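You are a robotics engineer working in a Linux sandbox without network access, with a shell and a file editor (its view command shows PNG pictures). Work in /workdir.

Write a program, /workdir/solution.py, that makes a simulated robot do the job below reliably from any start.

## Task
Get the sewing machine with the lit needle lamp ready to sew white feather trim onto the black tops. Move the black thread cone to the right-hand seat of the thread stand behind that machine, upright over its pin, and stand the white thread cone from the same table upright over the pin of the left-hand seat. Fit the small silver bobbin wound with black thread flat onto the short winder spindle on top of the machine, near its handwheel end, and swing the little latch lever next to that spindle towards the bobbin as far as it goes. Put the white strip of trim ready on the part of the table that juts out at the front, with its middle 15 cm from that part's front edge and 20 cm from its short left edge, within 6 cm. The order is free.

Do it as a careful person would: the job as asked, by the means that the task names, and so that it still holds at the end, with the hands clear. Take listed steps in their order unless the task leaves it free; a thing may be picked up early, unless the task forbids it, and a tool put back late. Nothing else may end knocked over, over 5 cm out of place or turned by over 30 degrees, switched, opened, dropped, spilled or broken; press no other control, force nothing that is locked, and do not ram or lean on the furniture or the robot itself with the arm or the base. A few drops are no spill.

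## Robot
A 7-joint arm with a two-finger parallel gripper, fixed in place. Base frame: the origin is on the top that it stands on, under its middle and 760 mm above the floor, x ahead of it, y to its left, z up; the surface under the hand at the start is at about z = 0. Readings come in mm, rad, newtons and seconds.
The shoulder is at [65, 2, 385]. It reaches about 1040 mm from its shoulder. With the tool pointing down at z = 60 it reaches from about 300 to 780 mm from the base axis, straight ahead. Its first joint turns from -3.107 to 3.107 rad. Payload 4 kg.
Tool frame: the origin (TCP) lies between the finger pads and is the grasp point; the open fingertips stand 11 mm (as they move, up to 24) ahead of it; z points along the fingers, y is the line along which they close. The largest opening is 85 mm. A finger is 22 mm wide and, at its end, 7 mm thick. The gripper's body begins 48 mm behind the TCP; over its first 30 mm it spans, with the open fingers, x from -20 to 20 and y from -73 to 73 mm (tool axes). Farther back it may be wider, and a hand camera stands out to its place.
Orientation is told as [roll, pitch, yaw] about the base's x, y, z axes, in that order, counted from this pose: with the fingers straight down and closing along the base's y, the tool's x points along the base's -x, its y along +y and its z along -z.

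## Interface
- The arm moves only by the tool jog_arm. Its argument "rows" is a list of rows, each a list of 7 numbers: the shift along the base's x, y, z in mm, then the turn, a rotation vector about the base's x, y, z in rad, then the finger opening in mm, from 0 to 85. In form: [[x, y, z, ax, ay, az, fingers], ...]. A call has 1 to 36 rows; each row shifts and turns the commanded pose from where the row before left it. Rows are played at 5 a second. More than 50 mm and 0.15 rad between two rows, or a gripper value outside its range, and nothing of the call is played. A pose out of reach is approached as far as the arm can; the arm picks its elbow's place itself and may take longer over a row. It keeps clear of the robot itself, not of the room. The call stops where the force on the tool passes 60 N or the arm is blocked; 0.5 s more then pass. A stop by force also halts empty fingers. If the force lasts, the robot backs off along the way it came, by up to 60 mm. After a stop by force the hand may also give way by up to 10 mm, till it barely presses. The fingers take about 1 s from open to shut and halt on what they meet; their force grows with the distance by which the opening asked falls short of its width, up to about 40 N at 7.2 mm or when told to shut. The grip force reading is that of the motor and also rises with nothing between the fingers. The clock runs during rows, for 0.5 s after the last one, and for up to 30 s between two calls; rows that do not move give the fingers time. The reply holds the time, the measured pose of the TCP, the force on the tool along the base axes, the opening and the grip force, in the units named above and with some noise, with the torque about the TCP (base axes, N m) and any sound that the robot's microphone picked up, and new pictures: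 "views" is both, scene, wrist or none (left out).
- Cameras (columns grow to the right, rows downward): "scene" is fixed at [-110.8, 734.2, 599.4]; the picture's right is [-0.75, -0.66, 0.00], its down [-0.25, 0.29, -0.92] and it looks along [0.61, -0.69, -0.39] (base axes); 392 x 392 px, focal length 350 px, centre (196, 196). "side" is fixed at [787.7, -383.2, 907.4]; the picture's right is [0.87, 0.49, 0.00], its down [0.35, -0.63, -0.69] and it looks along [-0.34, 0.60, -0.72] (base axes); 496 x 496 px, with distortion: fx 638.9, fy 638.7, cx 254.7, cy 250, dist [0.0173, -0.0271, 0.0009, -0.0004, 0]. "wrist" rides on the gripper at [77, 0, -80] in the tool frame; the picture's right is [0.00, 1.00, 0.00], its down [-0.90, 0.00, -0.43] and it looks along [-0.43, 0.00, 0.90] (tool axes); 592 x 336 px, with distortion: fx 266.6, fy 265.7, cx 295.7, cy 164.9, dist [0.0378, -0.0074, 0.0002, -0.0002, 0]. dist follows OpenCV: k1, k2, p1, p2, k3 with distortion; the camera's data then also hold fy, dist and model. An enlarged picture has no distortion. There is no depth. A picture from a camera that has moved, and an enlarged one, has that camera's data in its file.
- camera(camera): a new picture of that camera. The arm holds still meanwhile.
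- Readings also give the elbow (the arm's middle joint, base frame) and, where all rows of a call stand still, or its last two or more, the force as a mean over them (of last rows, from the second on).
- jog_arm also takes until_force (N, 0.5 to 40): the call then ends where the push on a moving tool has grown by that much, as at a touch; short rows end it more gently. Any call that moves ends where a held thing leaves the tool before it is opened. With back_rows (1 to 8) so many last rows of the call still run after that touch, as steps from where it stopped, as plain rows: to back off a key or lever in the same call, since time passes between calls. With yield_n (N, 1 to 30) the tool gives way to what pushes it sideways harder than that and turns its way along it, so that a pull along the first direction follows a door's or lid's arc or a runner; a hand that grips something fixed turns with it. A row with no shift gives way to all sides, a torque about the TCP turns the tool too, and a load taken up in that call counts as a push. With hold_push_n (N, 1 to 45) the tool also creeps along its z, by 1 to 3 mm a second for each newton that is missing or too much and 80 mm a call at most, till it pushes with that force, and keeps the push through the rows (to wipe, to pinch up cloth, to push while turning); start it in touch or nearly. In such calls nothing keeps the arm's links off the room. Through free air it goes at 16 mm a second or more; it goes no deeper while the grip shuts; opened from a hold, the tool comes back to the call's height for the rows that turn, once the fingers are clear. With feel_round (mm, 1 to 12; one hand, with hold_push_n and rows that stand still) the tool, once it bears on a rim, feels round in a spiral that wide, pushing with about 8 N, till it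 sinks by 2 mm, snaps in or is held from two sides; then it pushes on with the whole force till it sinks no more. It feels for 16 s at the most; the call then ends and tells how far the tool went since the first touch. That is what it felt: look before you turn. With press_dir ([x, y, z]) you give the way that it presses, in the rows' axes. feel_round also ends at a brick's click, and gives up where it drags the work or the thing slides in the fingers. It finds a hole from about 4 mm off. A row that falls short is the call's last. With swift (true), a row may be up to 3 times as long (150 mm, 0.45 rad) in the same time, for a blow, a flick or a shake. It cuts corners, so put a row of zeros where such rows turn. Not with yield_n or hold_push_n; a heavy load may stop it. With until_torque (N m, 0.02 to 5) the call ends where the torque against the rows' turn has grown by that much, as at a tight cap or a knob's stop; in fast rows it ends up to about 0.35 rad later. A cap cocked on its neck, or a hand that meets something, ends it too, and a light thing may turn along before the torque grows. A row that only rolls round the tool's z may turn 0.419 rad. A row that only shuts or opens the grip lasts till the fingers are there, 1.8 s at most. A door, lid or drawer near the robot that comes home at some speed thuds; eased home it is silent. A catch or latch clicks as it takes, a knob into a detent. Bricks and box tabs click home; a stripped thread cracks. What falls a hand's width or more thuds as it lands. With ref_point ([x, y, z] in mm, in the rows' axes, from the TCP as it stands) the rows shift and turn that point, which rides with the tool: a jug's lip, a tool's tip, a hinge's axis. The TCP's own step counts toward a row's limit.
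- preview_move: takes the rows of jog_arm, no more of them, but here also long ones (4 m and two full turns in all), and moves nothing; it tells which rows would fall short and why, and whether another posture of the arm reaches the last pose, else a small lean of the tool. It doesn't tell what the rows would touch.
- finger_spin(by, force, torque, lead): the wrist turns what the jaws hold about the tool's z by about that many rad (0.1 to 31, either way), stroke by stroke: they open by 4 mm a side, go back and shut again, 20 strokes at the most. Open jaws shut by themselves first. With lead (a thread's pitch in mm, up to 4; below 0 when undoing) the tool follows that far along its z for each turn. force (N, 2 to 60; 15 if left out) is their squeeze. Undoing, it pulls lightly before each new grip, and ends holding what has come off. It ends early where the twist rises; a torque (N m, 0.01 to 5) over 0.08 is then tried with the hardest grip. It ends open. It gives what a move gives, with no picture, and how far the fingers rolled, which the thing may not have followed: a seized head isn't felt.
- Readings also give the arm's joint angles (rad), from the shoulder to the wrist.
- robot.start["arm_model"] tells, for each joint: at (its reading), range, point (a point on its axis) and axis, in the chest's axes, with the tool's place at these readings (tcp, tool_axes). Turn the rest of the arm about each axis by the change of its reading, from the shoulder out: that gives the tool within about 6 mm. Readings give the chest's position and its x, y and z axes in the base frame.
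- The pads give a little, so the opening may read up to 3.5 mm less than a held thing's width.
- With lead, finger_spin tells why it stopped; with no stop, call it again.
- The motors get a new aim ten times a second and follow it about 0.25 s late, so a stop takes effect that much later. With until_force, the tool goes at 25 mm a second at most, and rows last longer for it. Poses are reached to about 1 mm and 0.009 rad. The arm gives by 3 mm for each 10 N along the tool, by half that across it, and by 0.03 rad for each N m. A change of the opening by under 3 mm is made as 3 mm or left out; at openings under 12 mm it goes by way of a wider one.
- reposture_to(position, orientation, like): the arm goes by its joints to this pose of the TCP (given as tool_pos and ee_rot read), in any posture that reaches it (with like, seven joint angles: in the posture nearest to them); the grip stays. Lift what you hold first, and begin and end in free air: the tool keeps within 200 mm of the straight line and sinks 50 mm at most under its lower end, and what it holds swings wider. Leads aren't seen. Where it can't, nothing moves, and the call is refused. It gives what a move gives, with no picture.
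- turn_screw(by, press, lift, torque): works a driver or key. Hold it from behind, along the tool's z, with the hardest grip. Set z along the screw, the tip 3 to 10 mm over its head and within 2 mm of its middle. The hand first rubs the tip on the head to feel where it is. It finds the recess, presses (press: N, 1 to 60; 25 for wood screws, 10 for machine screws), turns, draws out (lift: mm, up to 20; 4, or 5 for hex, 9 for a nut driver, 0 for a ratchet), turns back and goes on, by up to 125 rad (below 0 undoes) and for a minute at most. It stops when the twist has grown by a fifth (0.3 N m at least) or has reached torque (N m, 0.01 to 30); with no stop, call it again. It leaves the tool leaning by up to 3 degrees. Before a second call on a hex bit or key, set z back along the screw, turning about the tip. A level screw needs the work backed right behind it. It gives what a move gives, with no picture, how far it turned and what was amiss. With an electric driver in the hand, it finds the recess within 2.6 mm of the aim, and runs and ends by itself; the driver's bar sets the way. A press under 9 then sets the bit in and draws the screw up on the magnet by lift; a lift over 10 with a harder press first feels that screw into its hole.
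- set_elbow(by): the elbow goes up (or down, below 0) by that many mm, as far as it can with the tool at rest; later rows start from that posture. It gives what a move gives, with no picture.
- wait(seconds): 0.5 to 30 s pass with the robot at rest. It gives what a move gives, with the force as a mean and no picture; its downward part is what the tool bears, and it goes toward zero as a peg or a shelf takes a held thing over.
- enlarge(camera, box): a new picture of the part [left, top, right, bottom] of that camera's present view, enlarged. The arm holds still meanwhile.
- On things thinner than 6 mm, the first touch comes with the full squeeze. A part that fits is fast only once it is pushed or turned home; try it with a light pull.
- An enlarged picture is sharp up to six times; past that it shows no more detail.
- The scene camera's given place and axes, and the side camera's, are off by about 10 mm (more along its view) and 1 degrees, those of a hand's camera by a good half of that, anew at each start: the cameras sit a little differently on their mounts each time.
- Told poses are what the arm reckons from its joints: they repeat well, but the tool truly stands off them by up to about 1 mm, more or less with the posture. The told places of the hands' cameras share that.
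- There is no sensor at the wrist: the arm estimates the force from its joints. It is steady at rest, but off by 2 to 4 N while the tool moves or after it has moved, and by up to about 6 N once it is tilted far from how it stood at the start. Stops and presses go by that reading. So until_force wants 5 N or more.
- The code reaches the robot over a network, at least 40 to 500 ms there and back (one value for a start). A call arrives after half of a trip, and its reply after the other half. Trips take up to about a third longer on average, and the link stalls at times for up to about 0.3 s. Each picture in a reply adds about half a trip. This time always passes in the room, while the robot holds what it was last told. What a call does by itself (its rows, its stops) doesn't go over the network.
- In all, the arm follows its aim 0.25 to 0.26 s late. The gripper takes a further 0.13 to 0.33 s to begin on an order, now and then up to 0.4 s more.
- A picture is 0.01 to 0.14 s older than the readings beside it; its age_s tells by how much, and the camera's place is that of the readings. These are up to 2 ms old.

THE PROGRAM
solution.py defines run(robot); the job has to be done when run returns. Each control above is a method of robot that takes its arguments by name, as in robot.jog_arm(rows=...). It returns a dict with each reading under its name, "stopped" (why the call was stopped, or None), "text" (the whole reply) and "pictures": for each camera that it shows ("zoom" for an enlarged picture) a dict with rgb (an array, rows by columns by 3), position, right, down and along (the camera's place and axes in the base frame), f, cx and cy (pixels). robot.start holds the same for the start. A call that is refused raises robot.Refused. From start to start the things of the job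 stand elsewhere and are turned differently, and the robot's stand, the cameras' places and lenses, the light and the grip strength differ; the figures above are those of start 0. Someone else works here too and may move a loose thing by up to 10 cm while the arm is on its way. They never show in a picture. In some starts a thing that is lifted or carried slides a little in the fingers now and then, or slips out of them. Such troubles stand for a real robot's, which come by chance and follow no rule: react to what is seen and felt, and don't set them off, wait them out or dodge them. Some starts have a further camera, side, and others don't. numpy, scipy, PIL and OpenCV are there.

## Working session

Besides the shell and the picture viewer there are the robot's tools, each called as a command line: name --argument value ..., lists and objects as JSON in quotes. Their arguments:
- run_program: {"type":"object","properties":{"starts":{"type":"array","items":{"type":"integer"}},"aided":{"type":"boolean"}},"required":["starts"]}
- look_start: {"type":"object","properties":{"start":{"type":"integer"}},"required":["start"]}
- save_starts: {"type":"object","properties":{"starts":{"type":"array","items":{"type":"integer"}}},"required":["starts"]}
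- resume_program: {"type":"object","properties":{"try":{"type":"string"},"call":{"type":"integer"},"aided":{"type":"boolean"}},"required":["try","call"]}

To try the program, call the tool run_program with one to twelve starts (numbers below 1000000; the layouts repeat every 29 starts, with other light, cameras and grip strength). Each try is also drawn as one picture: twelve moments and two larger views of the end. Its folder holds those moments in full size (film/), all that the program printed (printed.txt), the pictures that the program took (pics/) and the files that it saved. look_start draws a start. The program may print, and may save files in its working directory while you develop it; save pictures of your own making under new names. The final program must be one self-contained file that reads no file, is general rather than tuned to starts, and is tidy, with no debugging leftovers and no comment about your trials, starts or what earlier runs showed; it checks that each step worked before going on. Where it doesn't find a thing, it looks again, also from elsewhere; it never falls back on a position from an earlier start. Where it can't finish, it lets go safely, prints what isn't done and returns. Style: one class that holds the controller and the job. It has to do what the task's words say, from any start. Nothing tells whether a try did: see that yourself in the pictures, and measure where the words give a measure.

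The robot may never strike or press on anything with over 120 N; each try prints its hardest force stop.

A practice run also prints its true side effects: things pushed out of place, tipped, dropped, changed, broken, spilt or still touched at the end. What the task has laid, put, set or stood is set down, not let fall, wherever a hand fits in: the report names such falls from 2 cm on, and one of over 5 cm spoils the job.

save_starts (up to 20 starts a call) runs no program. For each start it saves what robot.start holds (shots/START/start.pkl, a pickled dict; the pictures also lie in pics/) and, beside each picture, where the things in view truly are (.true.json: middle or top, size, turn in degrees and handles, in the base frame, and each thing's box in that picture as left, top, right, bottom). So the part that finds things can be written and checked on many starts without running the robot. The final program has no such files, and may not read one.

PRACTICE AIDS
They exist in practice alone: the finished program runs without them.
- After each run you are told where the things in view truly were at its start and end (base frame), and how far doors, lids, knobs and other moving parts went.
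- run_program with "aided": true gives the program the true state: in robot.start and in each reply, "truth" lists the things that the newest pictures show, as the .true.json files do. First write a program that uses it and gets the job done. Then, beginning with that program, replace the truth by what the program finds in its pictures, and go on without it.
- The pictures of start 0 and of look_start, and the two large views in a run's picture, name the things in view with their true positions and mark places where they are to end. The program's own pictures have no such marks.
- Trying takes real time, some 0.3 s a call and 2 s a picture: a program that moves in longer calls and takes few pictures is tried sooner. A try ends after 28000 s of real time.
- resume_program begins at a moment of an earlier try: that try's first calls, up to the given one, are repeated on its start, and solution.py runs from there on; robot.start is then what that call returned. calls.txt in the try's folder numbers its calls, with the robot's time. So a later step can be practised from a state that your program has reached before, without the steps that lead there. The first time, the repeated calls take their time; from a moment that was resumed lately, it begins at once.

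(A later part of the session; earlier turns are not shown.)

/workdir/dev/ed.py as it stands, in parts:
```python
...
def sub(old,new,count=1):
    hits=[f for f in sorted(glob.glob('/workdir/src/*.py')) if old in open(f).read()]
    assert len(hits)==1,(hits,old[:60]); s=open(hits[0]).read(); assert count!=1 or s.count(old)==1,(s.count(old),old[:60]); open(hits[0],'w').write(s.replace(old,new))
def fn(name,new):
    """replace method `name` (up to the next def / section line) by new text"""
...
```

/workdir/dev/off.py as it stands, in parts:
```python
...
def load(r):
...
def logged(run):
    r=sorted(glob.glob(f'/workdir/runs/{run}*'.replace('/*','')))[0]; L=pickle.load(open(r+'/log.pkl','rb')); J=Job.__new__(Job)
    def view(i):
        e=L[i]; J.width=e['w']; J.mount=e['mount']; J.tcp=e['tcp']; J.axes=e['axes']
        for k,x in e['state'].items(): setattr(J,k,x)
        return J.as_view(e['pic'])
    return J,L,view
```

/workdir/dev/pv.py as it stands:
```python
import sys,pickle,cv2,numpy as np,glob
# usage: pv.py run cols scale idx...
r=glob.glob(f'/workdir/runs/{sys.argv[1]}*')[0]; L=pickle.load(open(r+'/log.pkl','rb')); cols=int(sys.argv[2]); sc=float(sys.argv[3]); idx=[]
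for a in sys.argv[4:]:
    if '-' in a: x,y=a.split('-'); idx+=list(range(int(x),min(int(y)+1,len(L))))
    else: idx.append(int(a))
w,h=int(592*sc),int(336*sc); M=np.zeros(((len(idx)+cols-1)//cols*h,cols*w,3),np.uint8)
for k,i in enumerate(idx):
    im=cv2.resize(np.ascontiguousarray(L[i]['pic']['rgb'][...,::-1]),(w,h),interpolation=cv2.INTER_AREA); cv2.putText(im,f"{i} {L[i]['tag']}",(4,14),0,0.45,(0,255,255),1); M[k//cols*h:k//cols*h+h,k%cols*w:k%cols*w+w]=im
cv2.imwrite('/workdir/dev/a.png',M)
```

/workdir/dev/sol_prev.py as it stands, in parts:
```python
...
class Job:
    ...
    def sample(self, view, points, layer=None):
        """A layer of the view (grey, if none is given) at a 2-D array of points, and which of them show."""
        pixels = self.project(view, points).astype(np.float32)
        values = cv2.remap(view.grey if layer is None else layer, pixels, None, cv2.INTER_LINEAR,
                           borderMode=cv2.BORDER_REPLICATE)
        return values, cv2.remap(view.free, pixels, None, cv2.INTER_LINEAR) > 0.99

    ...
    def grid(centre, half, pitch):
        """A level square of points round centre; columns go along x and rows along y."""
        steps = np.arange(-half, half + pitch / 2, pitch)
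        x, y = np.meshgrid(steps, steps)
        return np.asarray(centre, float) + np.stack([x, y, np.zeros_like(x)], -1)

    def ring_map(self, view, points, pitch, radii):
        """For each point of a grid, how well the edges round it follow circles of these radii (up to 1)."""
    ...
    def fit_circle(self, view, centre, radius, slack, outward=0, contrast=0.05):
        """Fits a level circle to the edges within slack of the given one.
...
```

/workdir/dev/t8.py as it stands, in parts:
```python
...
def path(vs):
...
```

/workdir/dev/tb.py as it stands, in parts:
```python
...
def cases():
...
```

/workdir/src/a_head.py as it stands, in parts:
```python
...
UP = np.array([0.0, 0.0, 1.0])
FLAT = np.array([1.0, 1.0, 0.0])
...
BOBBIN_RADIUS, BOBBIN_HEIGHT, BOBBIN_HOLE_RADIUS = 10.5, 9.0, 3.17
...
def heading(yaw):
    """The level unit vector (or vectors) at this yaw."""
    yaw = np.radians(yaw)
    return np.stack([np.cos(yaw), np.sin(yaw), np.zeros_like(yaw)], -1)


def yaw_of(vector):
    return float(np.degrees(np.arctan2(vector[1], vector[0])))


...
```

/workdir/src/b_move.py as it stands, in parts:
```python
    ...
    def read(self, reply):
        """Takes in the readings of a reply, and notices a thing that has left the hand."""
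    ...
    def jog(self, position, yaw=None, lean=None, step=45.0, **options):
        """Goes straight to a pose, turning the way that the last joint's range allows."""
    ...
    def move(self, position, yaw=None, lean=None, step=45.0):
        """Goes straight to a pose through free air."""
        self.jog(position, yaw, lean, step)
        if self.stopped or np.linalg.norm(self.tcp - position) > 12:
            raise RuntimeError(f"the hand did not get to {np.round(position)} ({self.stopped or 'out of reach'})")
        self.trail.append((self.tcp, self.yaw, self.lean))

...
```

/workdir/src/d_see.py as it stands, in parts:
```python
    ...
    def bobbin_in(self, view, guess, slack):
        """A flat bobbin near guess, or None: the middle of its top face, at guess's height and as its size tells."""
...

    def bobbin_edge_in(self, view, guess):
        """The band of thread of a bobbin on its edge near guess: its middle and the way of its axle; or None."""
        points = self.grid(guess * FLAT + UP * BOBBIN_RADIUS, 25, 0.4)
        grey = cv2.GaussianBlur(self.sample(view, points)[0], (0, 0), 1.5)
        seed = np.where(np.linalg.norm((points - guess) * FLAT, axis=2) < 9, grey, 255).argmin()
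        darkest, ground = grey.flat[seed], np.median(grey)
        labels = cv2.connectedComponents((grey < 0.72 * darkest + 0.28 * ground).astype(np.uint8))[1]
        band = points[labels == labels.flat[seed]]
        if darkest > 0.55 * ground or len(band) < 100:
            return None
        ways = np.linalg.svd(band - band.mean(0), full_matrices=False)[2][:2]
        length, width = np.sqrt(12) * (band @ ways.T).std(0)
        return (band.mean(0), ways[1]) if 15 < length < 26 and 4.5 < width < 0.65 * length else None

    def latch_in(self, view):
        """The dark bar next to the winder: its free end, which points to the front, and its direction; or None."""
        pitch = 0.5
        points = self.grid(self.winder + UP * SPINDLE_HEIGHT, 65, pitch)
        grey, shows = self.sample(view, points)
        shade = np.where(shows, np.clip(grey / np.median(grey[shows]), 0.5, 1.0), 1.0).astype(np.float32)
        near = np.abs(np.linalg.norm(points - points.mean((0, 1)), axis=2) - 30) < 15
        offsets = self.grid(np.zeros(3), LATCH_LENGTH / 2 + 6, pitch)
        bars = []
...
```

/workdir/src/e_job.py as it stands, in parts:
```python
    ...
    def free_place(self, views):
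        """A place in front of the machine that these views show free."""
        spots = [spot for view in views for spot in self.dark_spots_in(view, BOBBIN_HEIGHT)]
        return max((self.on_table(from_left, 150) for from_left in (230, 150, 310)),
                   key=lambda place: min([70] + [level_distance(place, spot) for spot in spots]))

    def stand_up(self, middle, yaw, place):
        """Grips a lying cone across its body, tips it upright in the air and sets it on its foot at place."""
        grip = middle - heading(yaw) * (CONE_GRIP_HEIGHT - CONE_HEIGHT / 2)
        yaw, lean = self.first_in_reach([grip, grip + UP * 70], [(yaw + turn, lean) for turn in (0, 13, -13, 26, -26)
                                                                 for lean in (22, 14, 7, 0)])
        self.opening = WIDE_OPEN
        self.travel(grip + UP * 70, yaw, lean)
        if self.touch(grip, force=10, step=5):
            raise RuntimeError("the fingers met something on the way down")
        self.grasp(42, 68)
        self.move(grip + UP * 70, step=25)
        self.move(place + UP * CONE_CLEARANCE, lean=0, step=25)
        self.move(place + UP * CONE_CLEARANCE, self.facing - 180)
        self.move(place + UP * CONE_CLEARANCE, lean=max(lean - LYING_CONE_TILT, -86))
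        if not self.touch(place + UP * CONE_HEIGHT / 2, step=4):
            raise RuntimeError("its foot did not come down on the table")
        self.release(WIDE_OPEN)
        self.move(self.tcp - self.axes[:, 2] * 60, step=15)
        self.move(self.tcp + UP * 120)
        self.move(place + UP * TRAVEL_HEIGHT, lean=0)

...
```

View /workdir/dev/a.png

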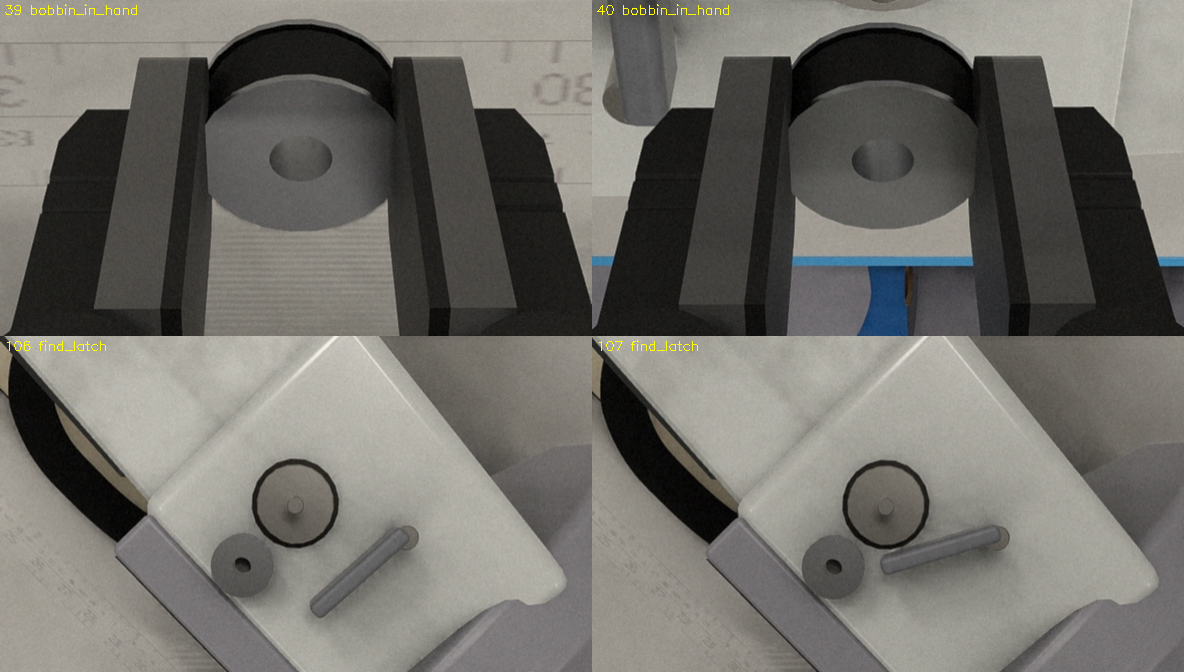

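```bash
cd /workdir && cat dev/fs.py | head -30; for r in runs/037* runs/038* runs/040*; do echo -n "$(basename $r) "; grep -c "feel_for_spindle touch" $r/log.txt; done | tr '\n' ';'; echo; grep -n "grip_bobbin\|grasp fingers\|pick_bobbin" runs/040_start83/log.txt | cut -c1-220
```

```text
import glob,re,sys,numpy as np
for f in sorted(glob.glob('/workdir/runs/*/log.txt')):
    r=f.split('/')[-2]
    if r[:3]<(sys.argv[1] if len(sys.argv)>1 else '020'): continue
    Ls=open(f).read().split('\n'); w=re.search(r'winder \[([^]]*)\]',Ls[-2]); 
    for i,l in enumerate(Ls):
        if 'fit_bobbin touch' in l:
            P=lambda l: np.array(eval(re.search(r'\[[-\d., ]+\]',l).group()))
            T=lambda l: float(l.split()[0]); B=lambda l: (re.search(r"'bobbin', (\[[^]]*\], [\d.]+)",l) or [0,''])[1].replace('.0','')
            W=lambda l: re.search(r' w ([\d.]+)',l)[1]
            n=Ls[i+1]; s=f'{r:13s} {B(l):22s} w{W(l)}'
            if ' . ' in n and 'fit_bobbin [' in n: s+=f' FEEL {T(n)-T(l):4.1f}s d={np.round(P(n)-P(l),1)} w{W(n)} -> {B(n)} '+re.search(r'w [\d.]+ (.{0,45})',n)[1][17:]
            print(s)
037_start26 0;037_start3 0;037_start33 0;037_start47 0;037_start50 0;037_start58 0;037_start65 0;037_start70 0;037_start71 0;037_start79 0;038_start23 3;038_start26 3;038_start33 2;038_start34 6;038_start65 2;038_start70 3;040_start81 15;040_start82 1;040_start83 1;040_start84 1;040_start85 6;040_start86 1;040_start87 1;040_start88 4;040_start89 2;040_start99 5;
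57:  55.2   . grasp fingers [758.9, 69.8, 335.7] w 57.2    [('thread', [760.0, 67.0, 318.0], 0)] q 0.5 0.8 0.4 1.0 0.2 1.1 2.1
94:  98.8   . grasp fingers [430.5, 347.9, 77.6] w 56.0    [('thread', [433.0, 345.0, 58.0], 0), ('bobbin', [535.0, 352.0, 5.0], 0)] q 1.3 1.0 0.4 1.6 0.2 0.7 1.1
134: 135.4   . grip_bobbin touch [546.3, 361.8, 143.4] w 36.5 stopped in row 11: the force on the tool changed by as much as was ask   [('bobbin', [535.0, 352.0, 5.0], 0)] q 0.8 1.2 0.5 0.9 -0.5 1.4 0.2
166: 158.9   . grip_bobbin touch [545.9, 361.0, 143.7] w 35.5 stopped in row 11: the force on the tool changed by as much as was ask   [('bobbin', [535.0, 352.0, 5.0], 0)] q 0.8 1.2 0.6 0.9 -0.5 1.4 0.1
198: 182.3   . grip_bobbin touch [546.5, 361.8, 142.8] w 36.0 stopped in row 12: the force on the tool changed by as much as was ask   [('bobbin', [535.0, 352.0, 5.0], 0)] q 0.8 1.2 0.5 0.9 -0.5 1.4 0.1
227: 198.0   . pick_bobbin travel [531.5, 355.1, 340.4] w 36.5     q 0.9 0.7 0.3 1.0 -0.1 1.4 1.8
229: 200.0 PIC 60 pick_bobbin
231: 201.2   . pick_bobbin travel [532.0, 355.1, 83.3] w 36.5    [('bobbin', [535.0, 352.0, 5.0], 0)] q 0.9 1.0 0.3 1.3 -0.2 0.8 1.7
233: 202.2 PIC 61 pick_bobbin
235: 203.4   . pick_bobbin move [531.4, 355.7, 40.5] w 36.5    [('bobbin', [535.0, 352.0, 5.0], 0)] q 0.9 1.1 0.3 1.3 -0.2 0.7 1.7
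236: 204.9   . grip_bobbin touch [532.5, 354.1, 26.8] w 36.5    [('bobbin', [535.0, 352.0, 5.0], 0)] q 0.8 1.1 0.3 1.3 -0.2 0.7 1.7
237: 205.7   . grip_bobbin touch [532.0, 354.1, 28.6] w 36.5    [('bobbin', [535.0, 352.0, 5.0], 0)] q 0.9 1.1 0.3 1.3 -0.2 0.7 1.7
238: 207.4   . grasp fingers [531.7, 354.2, 28.3] w 19.2    [('bobbin', [534.0, 351.0, 5.0], 0)] q 0.9 1.1 0.3 1.3 -0.2 0.7 1.7
```

```bash
cd /workdir && cat runs/040_start85/printed.txt; grep -n "stand_up\|clear_hand\|left the tool\|grip_bobbin\|lay_bobbin\|lying_cone_in \[" runs/040_start85/log.txt | sed 's/  */ /g' | cut -c1-230
```

```text
the white cone: it slipped out of the fingers
the white cone: the hand did not get to [446. 488.  95.] (out of reach)
the bobbin: the fingers shut to 0.0 mm
The machine is ready.
 346.7 mount [-3.4  1.   0.2] [ 0.1 -0.2  0.3] winder [647.2 273.5 226.7] seats {'right': [582.5, -65.9, 261.4], 'left': [724.7, 33.2, 260.6]} cpu 12
99: 101.1 . seat_cone move [402.4, 286.8, 431.7] w 18.0 stopped in row 4: the held thing left the tool; the commanded pose is thud q 1.3 0.4 0.5 1.5 0.4 1.4 1.4
100: 102.8 . clear_hand fingers [402.2, 287.0, 431.6] w 30.0 q 1.3 0.4 0.5 1.5 0.4 1.4 1.4
101: 104.2 . _run_code clear_hand [402.4, 287.1, 511.8] w 30.0 q 1.3 0.4 0.4 1.2 0.4 1.6 1.5
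102: 106.1 . clear_hand fingers [402.5, 287.0, 511.4] w 84.8 q 1.3 0.4 0.4 1.2 0.4 1.6 1.5
122: 120.4 = lying_cone_in [[325.0, 414.1, 28.0], -67.93]
126: 122.2 = lying_cone_in [[324.36, 416.54, 28.0], -68.16]
129: 124.3 . stand_up travel [317.3, 434.9, 340.2] w 84.8 q 1.4 0.7 0.4 1.1 0.0 1.6 0.9
131: 130.2 . stand_up touch [317.4, 434.8, 27.5] w 84.8 [('thread', [324.0, 415.0, 28.0], 97)] q 1.4 1.2 0.4 1.3 -0.1 1.0 0.8
133: 134.3 . stand_up move [317.3, 434.7, 96.9] w 53.6 [('thread', [325.0, 415.0, 98.0], 98)] q 1.4 1.1 0.4 1.3 -0.1 1.1 0.9
134: 136.7 . stand_up move [485.8, 446.5, 150.1] w 53.6 [('thread', [493.0, 428.0, 143.0], 75)] q 0.9 1.0 0.2 1.2 -0.2 1.0 1.3
135: 141.8 . stand_up move [485.4, 446.9, 150.4] w 53.6 [('thread', [472.0, 461.0, 143.0], 75)] q 1.2 1.1 0.8 1.2 -0.8 1.2 -1.1
136: 144.6 . stand_up move [486.9, 446.8, 150.5] w 53.6 [('thread', [489.0, 446.0, 130.0], 2)] q 1.5 1.7 1.3 0.6 -0.2 1.6 -1.9
137: 149.3 . stand_up touch [487.4, 446.8, 78.9] w 53.6 stopped in row 21: the force on the tool changed by as much as was ask [('thread', [489.0, 445.0, 58.0], 2)] q 1.4 1.8 1.3 0.3 -0.2 1.8 -2.0
139: 152.1 . stand_up move [467.9, 463.7, 85.9] w 84.8 [('thread', [490.0, 447.0, 58.0], 0)] q 1.3 1.9 1.3 0.0 -0.2 1.9 -2.0
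140: 153.0 . clear_hand fingers [467.7, 463.5, 85.9] w 84.8 [('thread', [490.0, 447.0, 58.0], 0)] q 1.3 1.9 1.3 0.0 -0.2 1.9 -2.0
141: 154.5 . _run_code clear_hand [468.1, 463.5, 165.6] w 84.8 [('thread', [490.0, 447.0, 58.0], 0)] q 1.5 1.7 1.3 0.5 -0.2 1.7 -1.9
142: 155.4 . clear_hand fingers [467.9, 463.8, 165.8] w 84.8 [('thread', [490.0, 447.0, 58.0], 0)] q 1.5 1.7 1.3 0.5 -0.2 1.7 -1.9
193: 210.7 . lay_bobbin_out travel [375.7, 265.8, 340.0] w 36.0 q 0.7 0.1 -0.2 2.1 0.4 0.6 2.3
195: 220.1 . grip_bobbin touch [436.9, 291.0, 35.7] w 36.0 [('bobbin', [396.0, 316.0, 5.0], 0)] q 1.2 1.1 0.6 2.2 0.6 -0.5 1.9
196: 221.3 . grip_bobbin touch [441.2, 291.5, 26.6] w 36.0 [('bobbin', [396.0, 316.0, 5.0], 0)] q 1.2 1.1 0.6 2.2 0.6 -0.5 1.9
197: 222.0 . grip_bobbin touch [441.1, 291.2, 27.8] w 36.0 [('bobbin', [396.0, 316.0, 5.0], 0)] q 1.2 1.1 0.6 2.2 0.6 -0.5 1.9
199: 224.9 . clear_hand fingers [441.1, 291.2, 27.7] w 12.0 [('bobbin', [396.0, 316.0, 5.0], 0)] q 1.2 1.1 0.6 2.2 0.6 -0.5 1.9
200: 226.3 . _run_code clear_hand [441.3, 292.3, 108.5] w 12.0 [('bobbin', [396.0, 316.0, 5.0], 0)] q 1.2 0.8 0.6 2.2 0.7 -0.3 1.9
201: 228.2 . clear_hand fingers [440.8, 292.1, 108.2] w 85.2 [('bobbin', [396.0, 316.0, 5.0], 0)] q 1.2 0.8 0.6 2.2 0.7 -0.3 1.9
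232: 242.6 . grip_bobbin touch [394.1, 319.0, 27.5] w 36.4 [('bobbin', [396.0, 316.0, 5.0], 0)] q 0.9 1.0 0.0 1.8 0.3 0.4 1.2
233: 243.4 . grip_bobbin touch [394.0, 319.1, 28.7] w 36.4 [('bobbin', [396.0, 316.0, 5.0], 0)] q 0.9 1.0 0.0 1.8 0.3 0.4 1.2
```

```bash
cd /workdir && sed -n 108,134p runs/040_start83/log.txt | sed 's/  */ /g' | cut -c1-200; echo; sed -n 170,195p runs/040_start85/log.txt | sed 's/  */ /g' | cut -c1-200
```

```text
 122.2 . travel move [436.7, 381.3, 400.1] w 85.2 q 0.7 0.6 0.2 1.1 -0.4 1.5 1.8
 122.2 PIC 28 look_from_each
 122.2 = dark_spots_in [[519.16, 351.14, 9.0], [533.9, 350.88, 9.0], [547.06, 283.5, 9.0], [542.04, 263.42, 9.0], [640.0, 359.01, 9.0], [665.47, 458.05, 9.0]]
 122.2 PIC 29 look_for_bobbin
 122.2 = bobbin_in {'top': [534.24, 352.48, 9.0], 'by_size': [545.2, 347.07, -30.17]}
 122.2 = bobbin_edge_in [[522.29, 348.35, 10.5], [0.99, 0.15, 0.0]]
 122.2 PIC 30 look_for_bobbin
 122.2 = bobbin_in {'top': [534.42, 352.45, 9.0], 'by_size': [545.69, 346.89, -31.24]}
 122.2 = bobbin_edge_in None
 122.2 PIC 31 look_for_bobbin
 122.2 = bobbin_in None
 122.2 = bobbin_edge_in None
 122.2 PIC 32 look_for_bobbin
 122.2 = bobbin_in None
 122.2 = bobbin_edge_in None
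 122.2 PIC 33 look_for_bobbin
 122.2 = bobbin_in None
 122.2 = bobbin_edge_in None
 125.9 . travel move [532.8, 337.7, 399.6] w 85.2 q 0.6 0.7 0.2 0.8 -0.4 1.7 1.9
 125.9 PIC 34 look_from_each
 125.9 PIC 35 look_for_bobbin
 125.9 = bobbin_in {'top': [533.69, 353.02, 9.0], 'by_size': [540.92, 348.67, -81.19]}
 125.9 = bobbin_edge_in [[523.78, 345.82, 10.5], [0.85, 0.53, 0.0]]
 128.8 . lay_bobbin_out travel [450.0, 259.6, 390.4] w 36.5 q 0.9 0.4 0.5 1.4 -0.2 1.3 1.0
 131.2 . lay_bobbin_out travel [545.9, 359.5, 339.9] w 36.5 q 0.7 1.0 0.6 0.5 -0.5 1.9 0.1
 132.7 . travel move [554.2, 365.4, 178.1] w 36.8 q 0.8 1.1 0.6 0.8 -0.5 1.5 0.1
 135.4 . grip_bobbin touch [546.3, 361.8, 143.4] w 36.5 stopped in row 11: the force on the tool changed by as much as was ask [('bobbin', [535.0, 352.0, 5.0], 0)] q 0.8 1.2 0.5 0.9 -0.5 1.4 0.2

 203.9 . travel move [402.5, 346.8, 399.6] w 85.2 q 0.6 0.5 -0.0 1.3 -0.2 1.4 1.8
 203.9 PIC 38 look_from_each
 203.9 = dark_spots_in [[445.1, 299.04, 9.0], [457.37, 296.81, 9.0], [512.63, 247.42, 9.0], [588.58, 300.45, 9.0], [621.32, 411.63, 9.0], [606.27, 324.71, 9.0]]
 203.9 PIC 39 look_for_bobbin
 203.9 = bobbin_in {'top': [457.92, 297.47, 9.0], 'by_size': [468.54, 287.92, -45.84]}
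 203.9 = bobbin_edge_in [[446.63, 299.53, 10.5], [0.97, -0.23, -0.0]]
 203.9 PIC 40 look_for_bobbin
 203.9 = bobbin_in {'top': [457.81, 297.42, 9.0], 'by_size': [468.89, 287.44, -48.24]}
 203.9 = bobbin_edge_in None
 203.9 PIC 41 look_for_bobbin
 203.9 = bobbin_in None
 203.9 = bobbin_edge_in [[517.75, 249.26, 10.5], [-1.0, -0.03, -0.0]]
 203.9 PIC 42 look_for_bobbin
 203.9 = bobbin_in None
 203.9 = bobbin_edge_in None
 203.9 PIC 43 look_for_bobbin
 203.9 = bobbin_in None
 203.9 = bobbin_edge_in None
 206.7 . travel move [458.5, 286.9, 400.1] w 85.2 q 0.4 0.5 -0.0 1.2 -0.2 1.5 1.9
 206.7 PIC 44 look_from_each
 206.7 PIC 45 look_for_bobbin
 206.7 = bobbin_in {'top': [457.23, 297.9, 9.0], 'by_size': [461.65, 295.03, -47.66]}
 206.7 = bobbin_edge_in [[447.36, 293.88, 10.5], [0.93, 0.36, 0.0]]
 210.7 . lay_bobbin_out travel [375.7, 265.8, 340.0] w 36.0 q 0.7 0.1 -0.2 2.1 0.4 0.6 2.3
 212.3 . travel move [375.4, 265.7, 161.5] w 36.0 q 1.4 0.6 0.7 2.4 0.7 -0.3 1.9
 220.1 . grip_bobbin touch [436.9, 291.0, 35.7] w 36.0 [('bobbin', [396.0, 316.0, 5.0], 0)] q 1.2 1.1 0.6 2.2 0.6 -0.5 1.9
```

```bash
cd /workdir && python dev/pv.py 040_start83 2 1 28 29 34 35; cp dev/a.png dev/b.png; python dev/pv.py 040_start85 2 1 38 39 44 45; python -c "
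import cv2,numpy as np
a=cv2.imread('dev/b.png');b=cv2.imread('dev/a.png');cv2.imwrite('dev/a.png',np.vstack([a,b]))"; sed -n 196,226p runs/040_start85/log.txt | sed 's/  */ /g' | cut -c1-170 | grep -v None
```

```text
 221.3 . grip_bobbin touch [441.2, 291.5, 26.6] w 36.0 [('bobbin', [396.0, 316.0, 5.0], 0)] q 1.2 1.1 0.6 2.2 0.6 -0.5 1.9
 222.0 . grip_bobbin touch [441.1, 291.2, 27.8] w 36.0 [('bobbin', [396.0, 316.0, 5.0], 0)] q 1.2 1.1 0.6 2.2 0.6 -0.5 1.9
 223.6 . grasp fingers [441.1, 291.2, 27.7] w 0.0 [('bobbin', [396.0, 316.0, 5.0], 0)] q 1.2 1.1 0.6 2.2 0.6 -0.5 1.9
 224.9 . clear_hand fingers [441.1, 291.2, 27.7] w 12.0 [('bobbin', [396.0, 316.0, 5.0], 0)] q 1.2 1.1 0.6 2.2 0.6 -0.5 1.9
 226.3 . _run_code clear_hand [441.3, 292.3, 108.5] w 12.0 [('bobbin', [396.0, 316.0, 5.0], 0)] q 1.2 0.8 0.6 2.2 0.7 -0.3 1.9
 228.2 . clear_hand fingers [440.8, 292.1, 108.2] w 85.2 [('bobbin', [396.0, 316.0, 5.0], 0)] q 1.2 0.8 0.6 2.2 0.7 -0.3 1.9
 230.2 . look_from travel [441.2, 291.8, 340.3] w 85.2 q 0.6 0.2 -0.3 2.0 0.5 0.6 2.4
 233.2 . travel move [459.5, 284.2, 399.6] w 85.2 q 0.4 0.5 -0.2 1.3 -0.2 1.5 1.9
 233.2 PIC 46 look_from_each
 233.2 = dark_spots_in [[394.12, 317.43, 9.0], [559.72, 274.43, 9.0], [508.81, 250.05, 9.0], [603.85, 323.87, 9.0]]
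 233.2 PIC 47 look_for_bobbin
 233.2 = bobbin_in {'top': [395.83, 317.74, 9.0], 'by_size': [393.02, 317.49, -47.29]}
 233.2 PIC 48 look_for_bobbin
 233.2 PIC 49 look_for_bobbin
 233.2 PIC 50 look_for_bobbin
 235.0 . travel move [407.4, 303.5, 400.1] w 85.2 q 0.4 0.4 -0.2 1.4 -0.2 1.4 1.8
 235.0 PIC 51 look_from_each
 235.0 PIC 52 look_for_bobbin
 235.0 = bobbin_in {'top': [395.68, 317.5, 9.0], 'by_size': [398.77, 315.08, -45.93]}
 236.7 . pick_bobbin travel [393.7, 320.6, 340.0] w 36.4 q 0.8 0.4 -0.1 1.5 0.2 1.2 1.4
 238.4 . travel move [393.3, 319.2, 83.0] w 36.4 [('bobbin', [396.0, 316.0, 5.0], 0)] q 0.8 0.8 -0.0 1.8 0.3 0.5 1.3
 238.4 PIC 53 pick_bobbin
 238.4 = bobbin_in {'top': [396.13, 316.56, 9.0], 'by_size': [398.66, 314.21, 3.48]}
```

View /workdir/dev/a.png

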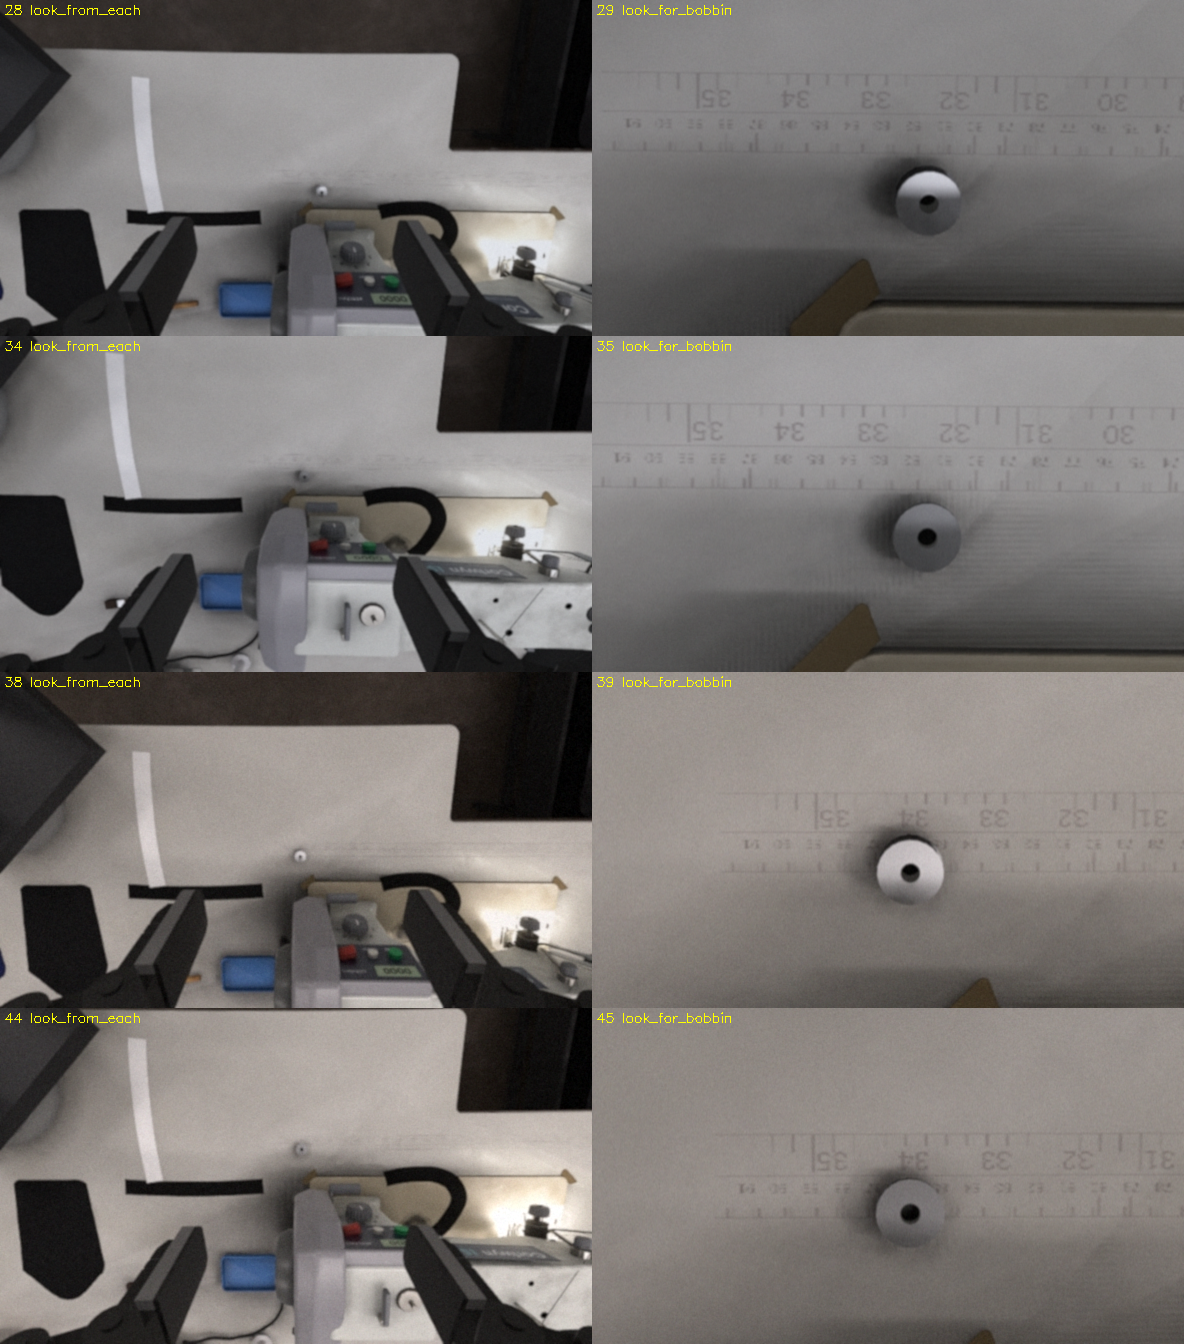

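```bash
cd /workdir && cat dev/off.py; grep -l "bobbin_edge_in \[" runs/*/log.txt | tr '\n' ' '; cat dev/tb3.py | head -30
```

```text
import pickle,glob,numpy as np,cv2,time,os,re
np.set_printoptions(precision=2,suppress=True,linewidth=170)
src=''.join(open(f).read() for f in sorted(glob.glob('/workdir/src/[a-y]_*.py')))
exec(compile(src,'src','exec'))
RUNS=['010_start12']+['011_start%d'%s for s in (1,2,4,6,7,41)]
def load(r):
    L=pickle.load(open(f'/workdir/runs/{r}/log.pkl','rb')); J=Job.__new__(Job); J.mount=np.zeros(6)
    J.tip_length=lambda w=None: 11+13*(1-(J.width/85)**2.6)
    Vs={}
    for e in L:
        if e['cam']!='wrist': continue
        J.width=e['w'] or 0; v=J.as_view(e['pic']); v.truth=e['truth']; v.e=e; Vs.setdefault(e['tag'],[]).append(v)
    T={}
    for e in L:
        for t in e['truth'] or []:
            if t['name']=='winder spindle' and 'top' not in t: continue
            T.setdefault(t['name'],t)
    return J,Vs,T
def logged(run):
    r=sorted(glob.glob(f'/workdir/runs/{run}*'.replace('/*','')))[0]; L=pickle.load(open(r+'/log.pkl','rb')); J=Job.__new__(Job)
    def view(i):
        e=L[i]; J.width=e['w']; J.mount=e['mount']; J.tcp=e['tcp']; J.axes=e['axes']
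        for k,x in e['state'].items(): setattr(J,k,x)
        return J.as_view(e['pic'])
    return J,L,view
runs/028_start13/log.txt runs/029_start13/log.txt runs/030_start13/log.txt runs/034_start21/log.txt runs/034_start24/log.txt runs/034_start25/log.txt runs/034_start27/log.txt runs/037_start3/log.txt runs/037_start33/log.txt runs/037_start58/log.txt runs/037_start65/log.txt runs/037_start71/log.txt runs/038_start23/log.txt runs/038_start33/log.txt runs/038_start34/log.txt runs/038_start65/log.txt runs/040_start81/log.txt runs/040_start83/log.txt runs/040_start85/log.txt runs/040_start86/log.txt runs/040_start87/log.txt runs/040_start88/log.txt runs/040_start89/log.txt from tb import *
rng=np.random.default_rng(0); NEG={('021_start41',31)}|{('022_start14',i) for i in range(32,46)}
S={}
for r,i,tag,J,v,g,t in cases():
    grey=v.grey.copy()
    for k in range(2):
        v.grey=grey if k<1 else cv2.GaussianBlur(grey,(0,0),1.5)*0.7+rng.normal(0,2.5,grey.shape).astype(np.float32).clip(-6,6)+6
        o=J.bobbin_in(v,g,7 if tag=='bobbin_in_hand' else 12)
        S.setdefault(('neg' if (r,i) in NEG else tag,k),[]).append((round(float(sum(J.dbg)),2),*[round(float(x),2) for x in J.dbg],o is not None))
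for k,s in sorted(S.items()): print(k,sorted(s,reverse=k[0]=='neg')[:5])
```

```bash
cd /workdir && cat > dev/te.py <<'E'
# montage of all pictures in which bobbin_edge_in fired
import sys; sys.path.insert(0,'/workdir/dev')
from off import *
out=[];cases=[]
for f in sorted(glob.glob('/workdir/runs/*/log.txt')):
    r=f.split('/')[-2]; Ls=open(f).read().split('\n')
    hits=[]
    for k,l in enumerate(Ls):
        if 'bobbin_edge_in [' in l:
            j=k
            while ' PIC ' not in Ls[j]: j-=1
            i=int(Ls[j].split()[2]); p=eval(l.split('bobbin_edge_in ')[1])
            flat=any('bobbin_in {' in x for x in Ls[j:k+2])
            hits.append((i,np.array(p[0]),flat))
    if not hits: continue
    J,L,view=logged(r)
    seen=[]
    for i,p,flat in hits:
        v=view(i)
        if any(np.linalg.norm(p-q)<8 and np.linalg.norm(v.origin-o)<30 for q,o in seen): continue
        seen.append((p,v.origin))
        pts=J.grid(p,25,0.4); g=cv2.GaussianBlur(J.sample(v,pts)[0],(0,0),1.5)
        m=np.linalg.norm((pts-p)[...,:2],axis=2)<9
        cases.append((r,i,p,flat))
        im=J.sample(v,pts,v.rgb)[0][...,::-1].astype(np.uint8).copy()
        cv2.putText(im,f"{len(cases)-1} {r[1:3]}_{r[9:]} {'F' if flat else ''}",(2,10),0,0.35,(0,255,255),1)
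        cv2.putText(im,f"{g[m].min()/np.median(g):.2f} {g[m].min()/np.percentile(g,90):.2f}",(2,120),0,0.35,(0,255,255),1)
        out.append(im)
pickle.dump(cases,open('/workdir/dev/te.pkl','wb'))
n=10
while len(out)%n: out.append(out[0]*0)
cv2.imwrite('/workdir/dev/a.png',np.vstack([np.hstack(out[k:k+n]) for k in range(0,len(out),n)]))
print(len(cases))
E
python dev/te.py
```

```text
38
```

View /workdir/dev/a.png

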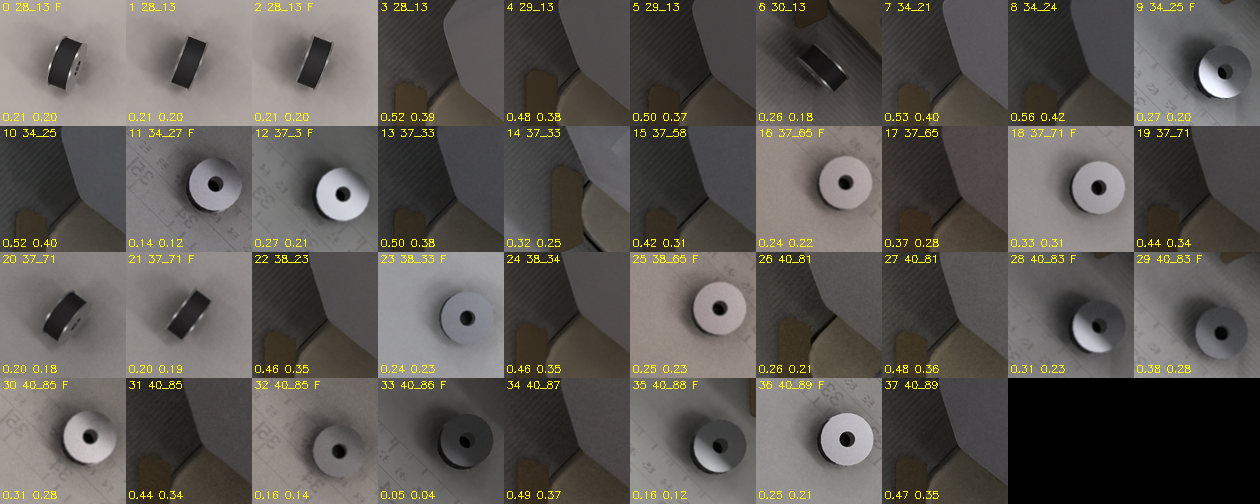

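```bash
cd /workdir && cat > dev/te2.py <<'E'
import sys; sys.path.insert(0,'/workdir/dev')
from off import *
cases=pickle.load(open('/workdir/dev/te.pkl','rb')); cur=None
for n,(r,i,p,flat) in enumerate(cases):
    if r!=cur: J,L,view=logged(r); cur=r
    v=view(i); g=p*FLAT+UP*9
    e=J.bobbin_edge_in(v,g); f=J.bobbin_in(v,g,12)
    s=f'{n:2d} {"TRUE " if n in (0,1,2,6,20,21) else "     "} flat={f is not None!s:5} edge={e is not None!s:5}'
    pts=J.grid(p,25,0.4); grey=cv2.GaussianBlur(J.sample(v,pts)[0],(0,0),1.0)
    best=None
    for way in heading(np.arange(0.,180,5)):
        off=J.grid(np.zeros(3),12,0.4); a,b=off@way,np.abs(off@np.cross(UP,way))
        sh=np.log(grey+5)
        k=lambda m: cv2.filter2D(sh,-1,(m/m.sum()).astype(np.float32))
        sc=np.min([k((np.abs(a-sg*6)<1)&(np.abs(off@np.cross(UP,way)-c)<2.7))-k((np.abs(a-sg*2)<1)&(np.abs(off@np.cross(UP,way)-c)<2.7)) for sg in(-1,1) for c in (-5.3,0,5.3)],0)
        sc=sc[35:-35,35:-35]
        if best is None or sc.max()>best[0]: best=(sc.max(),yaw_of(way))
    print(s,'score %.2f yaw %.0f'%best)
E
python dev/te2.py
```

```text
 0 TRUE  flat=True  edge=True  score 0.78 yaw 20
 1 TRUE  flat=False edge=True  score 0.68 yaw 20
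 2 TRUE  flat=False edge=True  score 0.67 yaw 20
 3       flat=False edge=True  score 0.10 yaw 135
 4       flat=False edge=True  score 0.16 yaw 145
 5       flat=False edge=True  score 0.08 yaw 130
 6 TRUE  flat=False edge=False score 0.60 yaw 135
 7       flat=False edge=True  score 0.08 yaw 165
 8       flat=False edge=False score 0.08 yaw 135
 9       flat=True  edge=True  score 0.46 yaw 0
10       flat=False edge=True  score 0.08 yaw 175
11       flat=True  edge=False score 0.36 yaw 0
12       flat=True  edge=True  score 0.41 yaw 0
13       flat=False edge=True  score 0.08 yaw 160
14       flat=False edge=False score 0.06 yaw 125
15       flat=False edge=False score 0.08 yaw 135
16       flat=True  edge=False score 0.30 yaw 145
17       flat=False edge=False score 0.10 yaw 140
18       flat=True  edge=False score 0.28 yaw 5
19       flat=False edge=True  score 0.08 yaw 130
20 TRUE  flat=False edge=True  score 0.81 yaw 35
21 TRUE  flat=True  edge=True  score 0.70 yaw 40
22       flat=False edge=True  score 0.08 yaw 0
23       flat=True  edge=False score 0.19 yaw 0
24       flat=False edge=True  score 0.08 yaw 135
25       flat=True  edge=False score 0.28 yaw 145
26       flat=False edge=False score 0.17 yaw 140
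27       flat=False edge=True  score 0.08 yaw 135
28       flat=True  edge=True  score 0.46 yaw 175
29       flat=True  edge=False score 0.32 yaw 20
30       flat=True  edge=True  score 0.37 yaw 170
31       flat=False edge=False score 0.09 yaw 140
32       flat=True  edge=False score 0.25 yaw 10
33       flat=True  edge=False score 0.31 yaw 170
34       flat=False edge=True  score 0.08 yaw 135
35       flat=True  edge=False score 0.36 yaw 175
36       flat=True  edge=True  score 0.35 yaw 170
37       flat=False edge=True  score 0.10 yaw 140
```

```bash
cd /workdir && cat > dev/te2.py <<'E'
import sys; sys.path.insert(0,'/workdir/dev')
from off import *
cases=pickle.load(open('/workdir/dev/te.pkl','rb')); cur=None
R=[]
for n,(r,i,p,flat) in enumerate(cases):
    if r!=cur: J,L,view=logged(r); cur=r
    v=view(i); g=p*FLAT+UP*9
    pitch=max(0.2,np.linalg.norm(g-v.origin)/v.focal[0]); points=J.grid(g,12+12.5,pitch); scales=(0.9,.95,1,1.05,1.1)
    holes,rims=(np.array([J.ring_map(v,points,pitch,[rad*s]) for s in scales]) for rad in (3.17,10.5))
    b=np.unravel_index((holes+rims).argmax(),holes.shape)
    sh_=[J.fit_circle(v,points[b[1:]],rad*scales[b[0]],1.2,o,c)[2] for rad,o,c in ((3.17,1,.015),(10.5,0,.01))]
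    row=[n in (0,1,2,6,20,21),flat,holes[b],rims[b],*sh_]
    pts=J.grid(p,25,0.4); grey=cv2.GaussianBlur(J.sample(v,pts)[0],(0,0),1.0); sh=np.log(grey+5); off=J.grid(np.zeros(3),12,0.4)
    k=lambda m: cv2.filter2D(sh,-1,(m/m.sum()).astype(np.float32))
    for inn,out,hw,cs,hl in ((2,6,1,(-5.3,0,5.3),2.7),(2.5,5,.8,(-6,0,6),3),(2.7,4.7,.7,(-6,0,6),3),(2.5,5,.8,(-6.6,-2.2,2.2,6.6),2.2)):
        best=0
        for way in heading(np.arange(0.,180,5)):
            a,b=off@way,off@np.cross(UP,way)
            sc=np.min([k((np.abs(a-sg*out)<hw)&(np.abs(b-c)<hl))-k((np.abs(a-sg*inn)<hw)&(np.abs(b-c)<hl)) for sg in(-1,1) for c in cs],0)[35:-35,35:-35]
            best=max(best,sc.max())
        row.append(best)
    R.append(row)
R=np.array(R,float)
print(R[R[:,0]>0]); print(R[(R[:,0]==0)&(R[:,1]>0)]); print(R[(R[:,0]==0)&(R[:,1]==0)].max(0))
E
python dev/te2.py
```

```text
[[1.   1.   0.4  0.48 0.29 0.68 0.78 0.81 0.77 0.79]
 [1.   0.   0.28 0.51 0.28 0.72 0.68 0.7  0.73 0.69]
 [1.   1.   0.45 0.38 0.33 0.6  0.67 0.69 0.72 0.69]
 [1.   0.   0.42 0.26 0.38 0.68 0.6  0.74 0.71 0.72]
 [1.   0.   0.37 0.38 0.39 0.68 0.81 0.82 0.78 0.81]
 [1.   1.   0.42 0.39 0.36 0.64 0.7  0.74 0.78 0.73]]
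[[0.   1.   0.93 0.88 1.   1.   0.46 0.29 0.24 0.28]
 [0.   1.   0.98 0.84 1.   0.94 0.36 0.2  0.16 0.18]
 [0.   1.   0.99 0.9  1.   0.97 0.41 0.24 0.19 0.22]
 [0.   1.   0.99 0.97 1.   1.   0.3  0.17 0.13 0.13]
 [0.   1.   0.99 0.97 1.   1.   0.28 0.16 0.12 0.14]
 [0.   1.   0.99 0.58 1.   0.86 0.19 0.1  0.08 0.09]
 [0.   1.   0.99 0.97 1.   1.   0.28 0.17 0.14 0.12]
 [0.   1.   0.91 0.86 1.   1.   0.46 0.3  0.24 0.27]
 [0.   1.   0.97 0.84 1.   1.   0.32 0.19 0.15 0.18]
 [0.   1.   0.98 0.86 1.   0.96 0.37 0.2  0.16 0.17]
 [0.   1.   0.98 0.66 0.94 0.88 0.25 0.15 0.11 0.14]
 [0.   1.   0.94 0.87 0.92 0.97 0.31 0.19 0.15 0.17]
 [0.   1.   0.96 0.89 1.   0.99 0.36 0.23 0.19 0.2 ]
 [0.   1.   0.98 0.96 1.   1.   0.35 0.2  0.15 0.16]]
[0.   0.   0.43 0.36 0.67 0.75 0.17 0.12 0.09 0.11]
```

```bash
cd /workdir/dev && cat ed.py && python - <<'E'
from ed import *
fn('bobbin_edge_in','''    def bobbin_edge_in(self, view, guess):
        """A bobbin on its edge near guess, known by its sharp dark band of thread: its middle and axle; or None."""
        pitch = 0.4
        points, offsets = self.grid(guess * FLAT + UP * BOBBIN_RADIUS, 24, pitch), self.grid(np.zeros(3), 14, pitch)
        shade = np.log(cv2.GaussianBlur(self.sample(view, points)[0], (0, 0), 1.0) + 5)

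        def rise(outward, inner, outer, aside):
            """By how much it gets brighter from so far to so far outward of each point."""
            dark, bright = ((np.abs(offsets @ outward - at) < 0.7)
                            & (np.abs(offsets @ np.cross(UP, outward) - aside) < 3) for at in (inner, outer))
            return cv2.filter2D(shade, -1, bright / bright.sum() - dark / dark.sum(), borderType=cv2.BORDER_REPLICATE)

        bands = []
        for axle in heading(np.arange(0.0, 180.0, 5.0)):
            sides = [rise(way, 2.7, 4.7, aside) for way in (axle, -axle) for aside in (-6, 0, 6)]
            ends = [2 * rise(np.cross(UP, way), 7, 13, 0) for way in (axle, -axle)]
            contrast = np.min(sides + ends, 0)
            bands.append((contrast.max(), points[np.unravel_index(contrast.argmax(), contrast.shape)], axle))
        contrast, middle, axle = max(bands, key=lambda band: band[0])
        self.dbg = contrast
        return (middle, axle) if contrast > 0.45 else None
''')
sub("for from_left in (230, 150, 310))","for from_left in (300, 250, 360))")
sub("self.move(self.tcp - self.axes[:, 2] * 60, step=15)","self.jog(self.tcp - self.axes[:, 2] * 60, step=15)")
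E
cat > te3.py <<'E'
import sys; sys.path.insert(0,'/workdir/dev')
from off import *
cases=pickle.load(open('/workdir/dev/te.pkl','rb')); cur=None; neg=[]
for n,(r,i,p,flat) in enumerate(cases):
    if r!=cur: J,L,view=logged(r); cur=r
    v=view(i); g=p*FLAT+UP*9+[3,-2,0]; t=time.process_time(); e=J.bobbin_edge_in(v,g)
    if n in (0,1,2,6,20,21):
        a=J.dbg; v.grey=cv2.GaussianBlur(v.grey,(0,0),2.0); J.bobbin_edge_in(v,g)
        print(n,'%.2f %.2f'%(a,J.dbg),e[0]-p,yaw_of(e[1]),'%.2fs'%(time.process_time()-t))
    else: neg.append(J.dbg)
print(np.sort(neg)[::-1][:8])
E
python te3.py
```

```text
import glob
def sub(old,new,count=1):
    hits=[f for f in sorted(glob.glob('/workdir/src/*.py')) if old in open(f).read()]
    assert len(hits)==1,(hits,old[:60]); s=open(hits[0]).read(); assert count!=1 or s.count(old)==1,(s.count(old),old[:60]); open(hits[0],'w').write(s.replace(old,new))
def fn(name,new):
    """replace method `name` (up to the next def / section line) by new text"""
    import re
    for f in sorted(glob.glob('/workdir/src/*.py')):
        s=open(f).read(); m=re.search(r'(    @staticmethod\n)?    def '+name+r'\(',s)
        if m:
            n=re.search(r'\n    (def |@|# ---)',s[m.end():]); end=m.end()+n.start()+1 if n else len(s)
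            open(f,'w').write(s[:m.start()]+(new.strip('\n')+'\n\n' if new.strip() else '')+s[end:]); return
    raise KeyError(name)
0 0.77 0.63 [-0.6  1.2  0. ] 20.0 0.99s
1 0.72 0.57 [ 1. -2.  0.] 20.0 0.87s
2 0.72 0.57 [ 1. -2.  0.] 20.0 0.98s
6 0.71 0.54 [3.  2.4 0. ] 135.0 0.96s
20 0.78 0.63 [-1.   1.2  0. ] 35.0 1.03s
21 0.74 0.60 [-0.6  1.2  0. ] 35.0 0.90s
[0.24 0.24 0.19 0.19 0.16 0.16 0.16 0.15]
```

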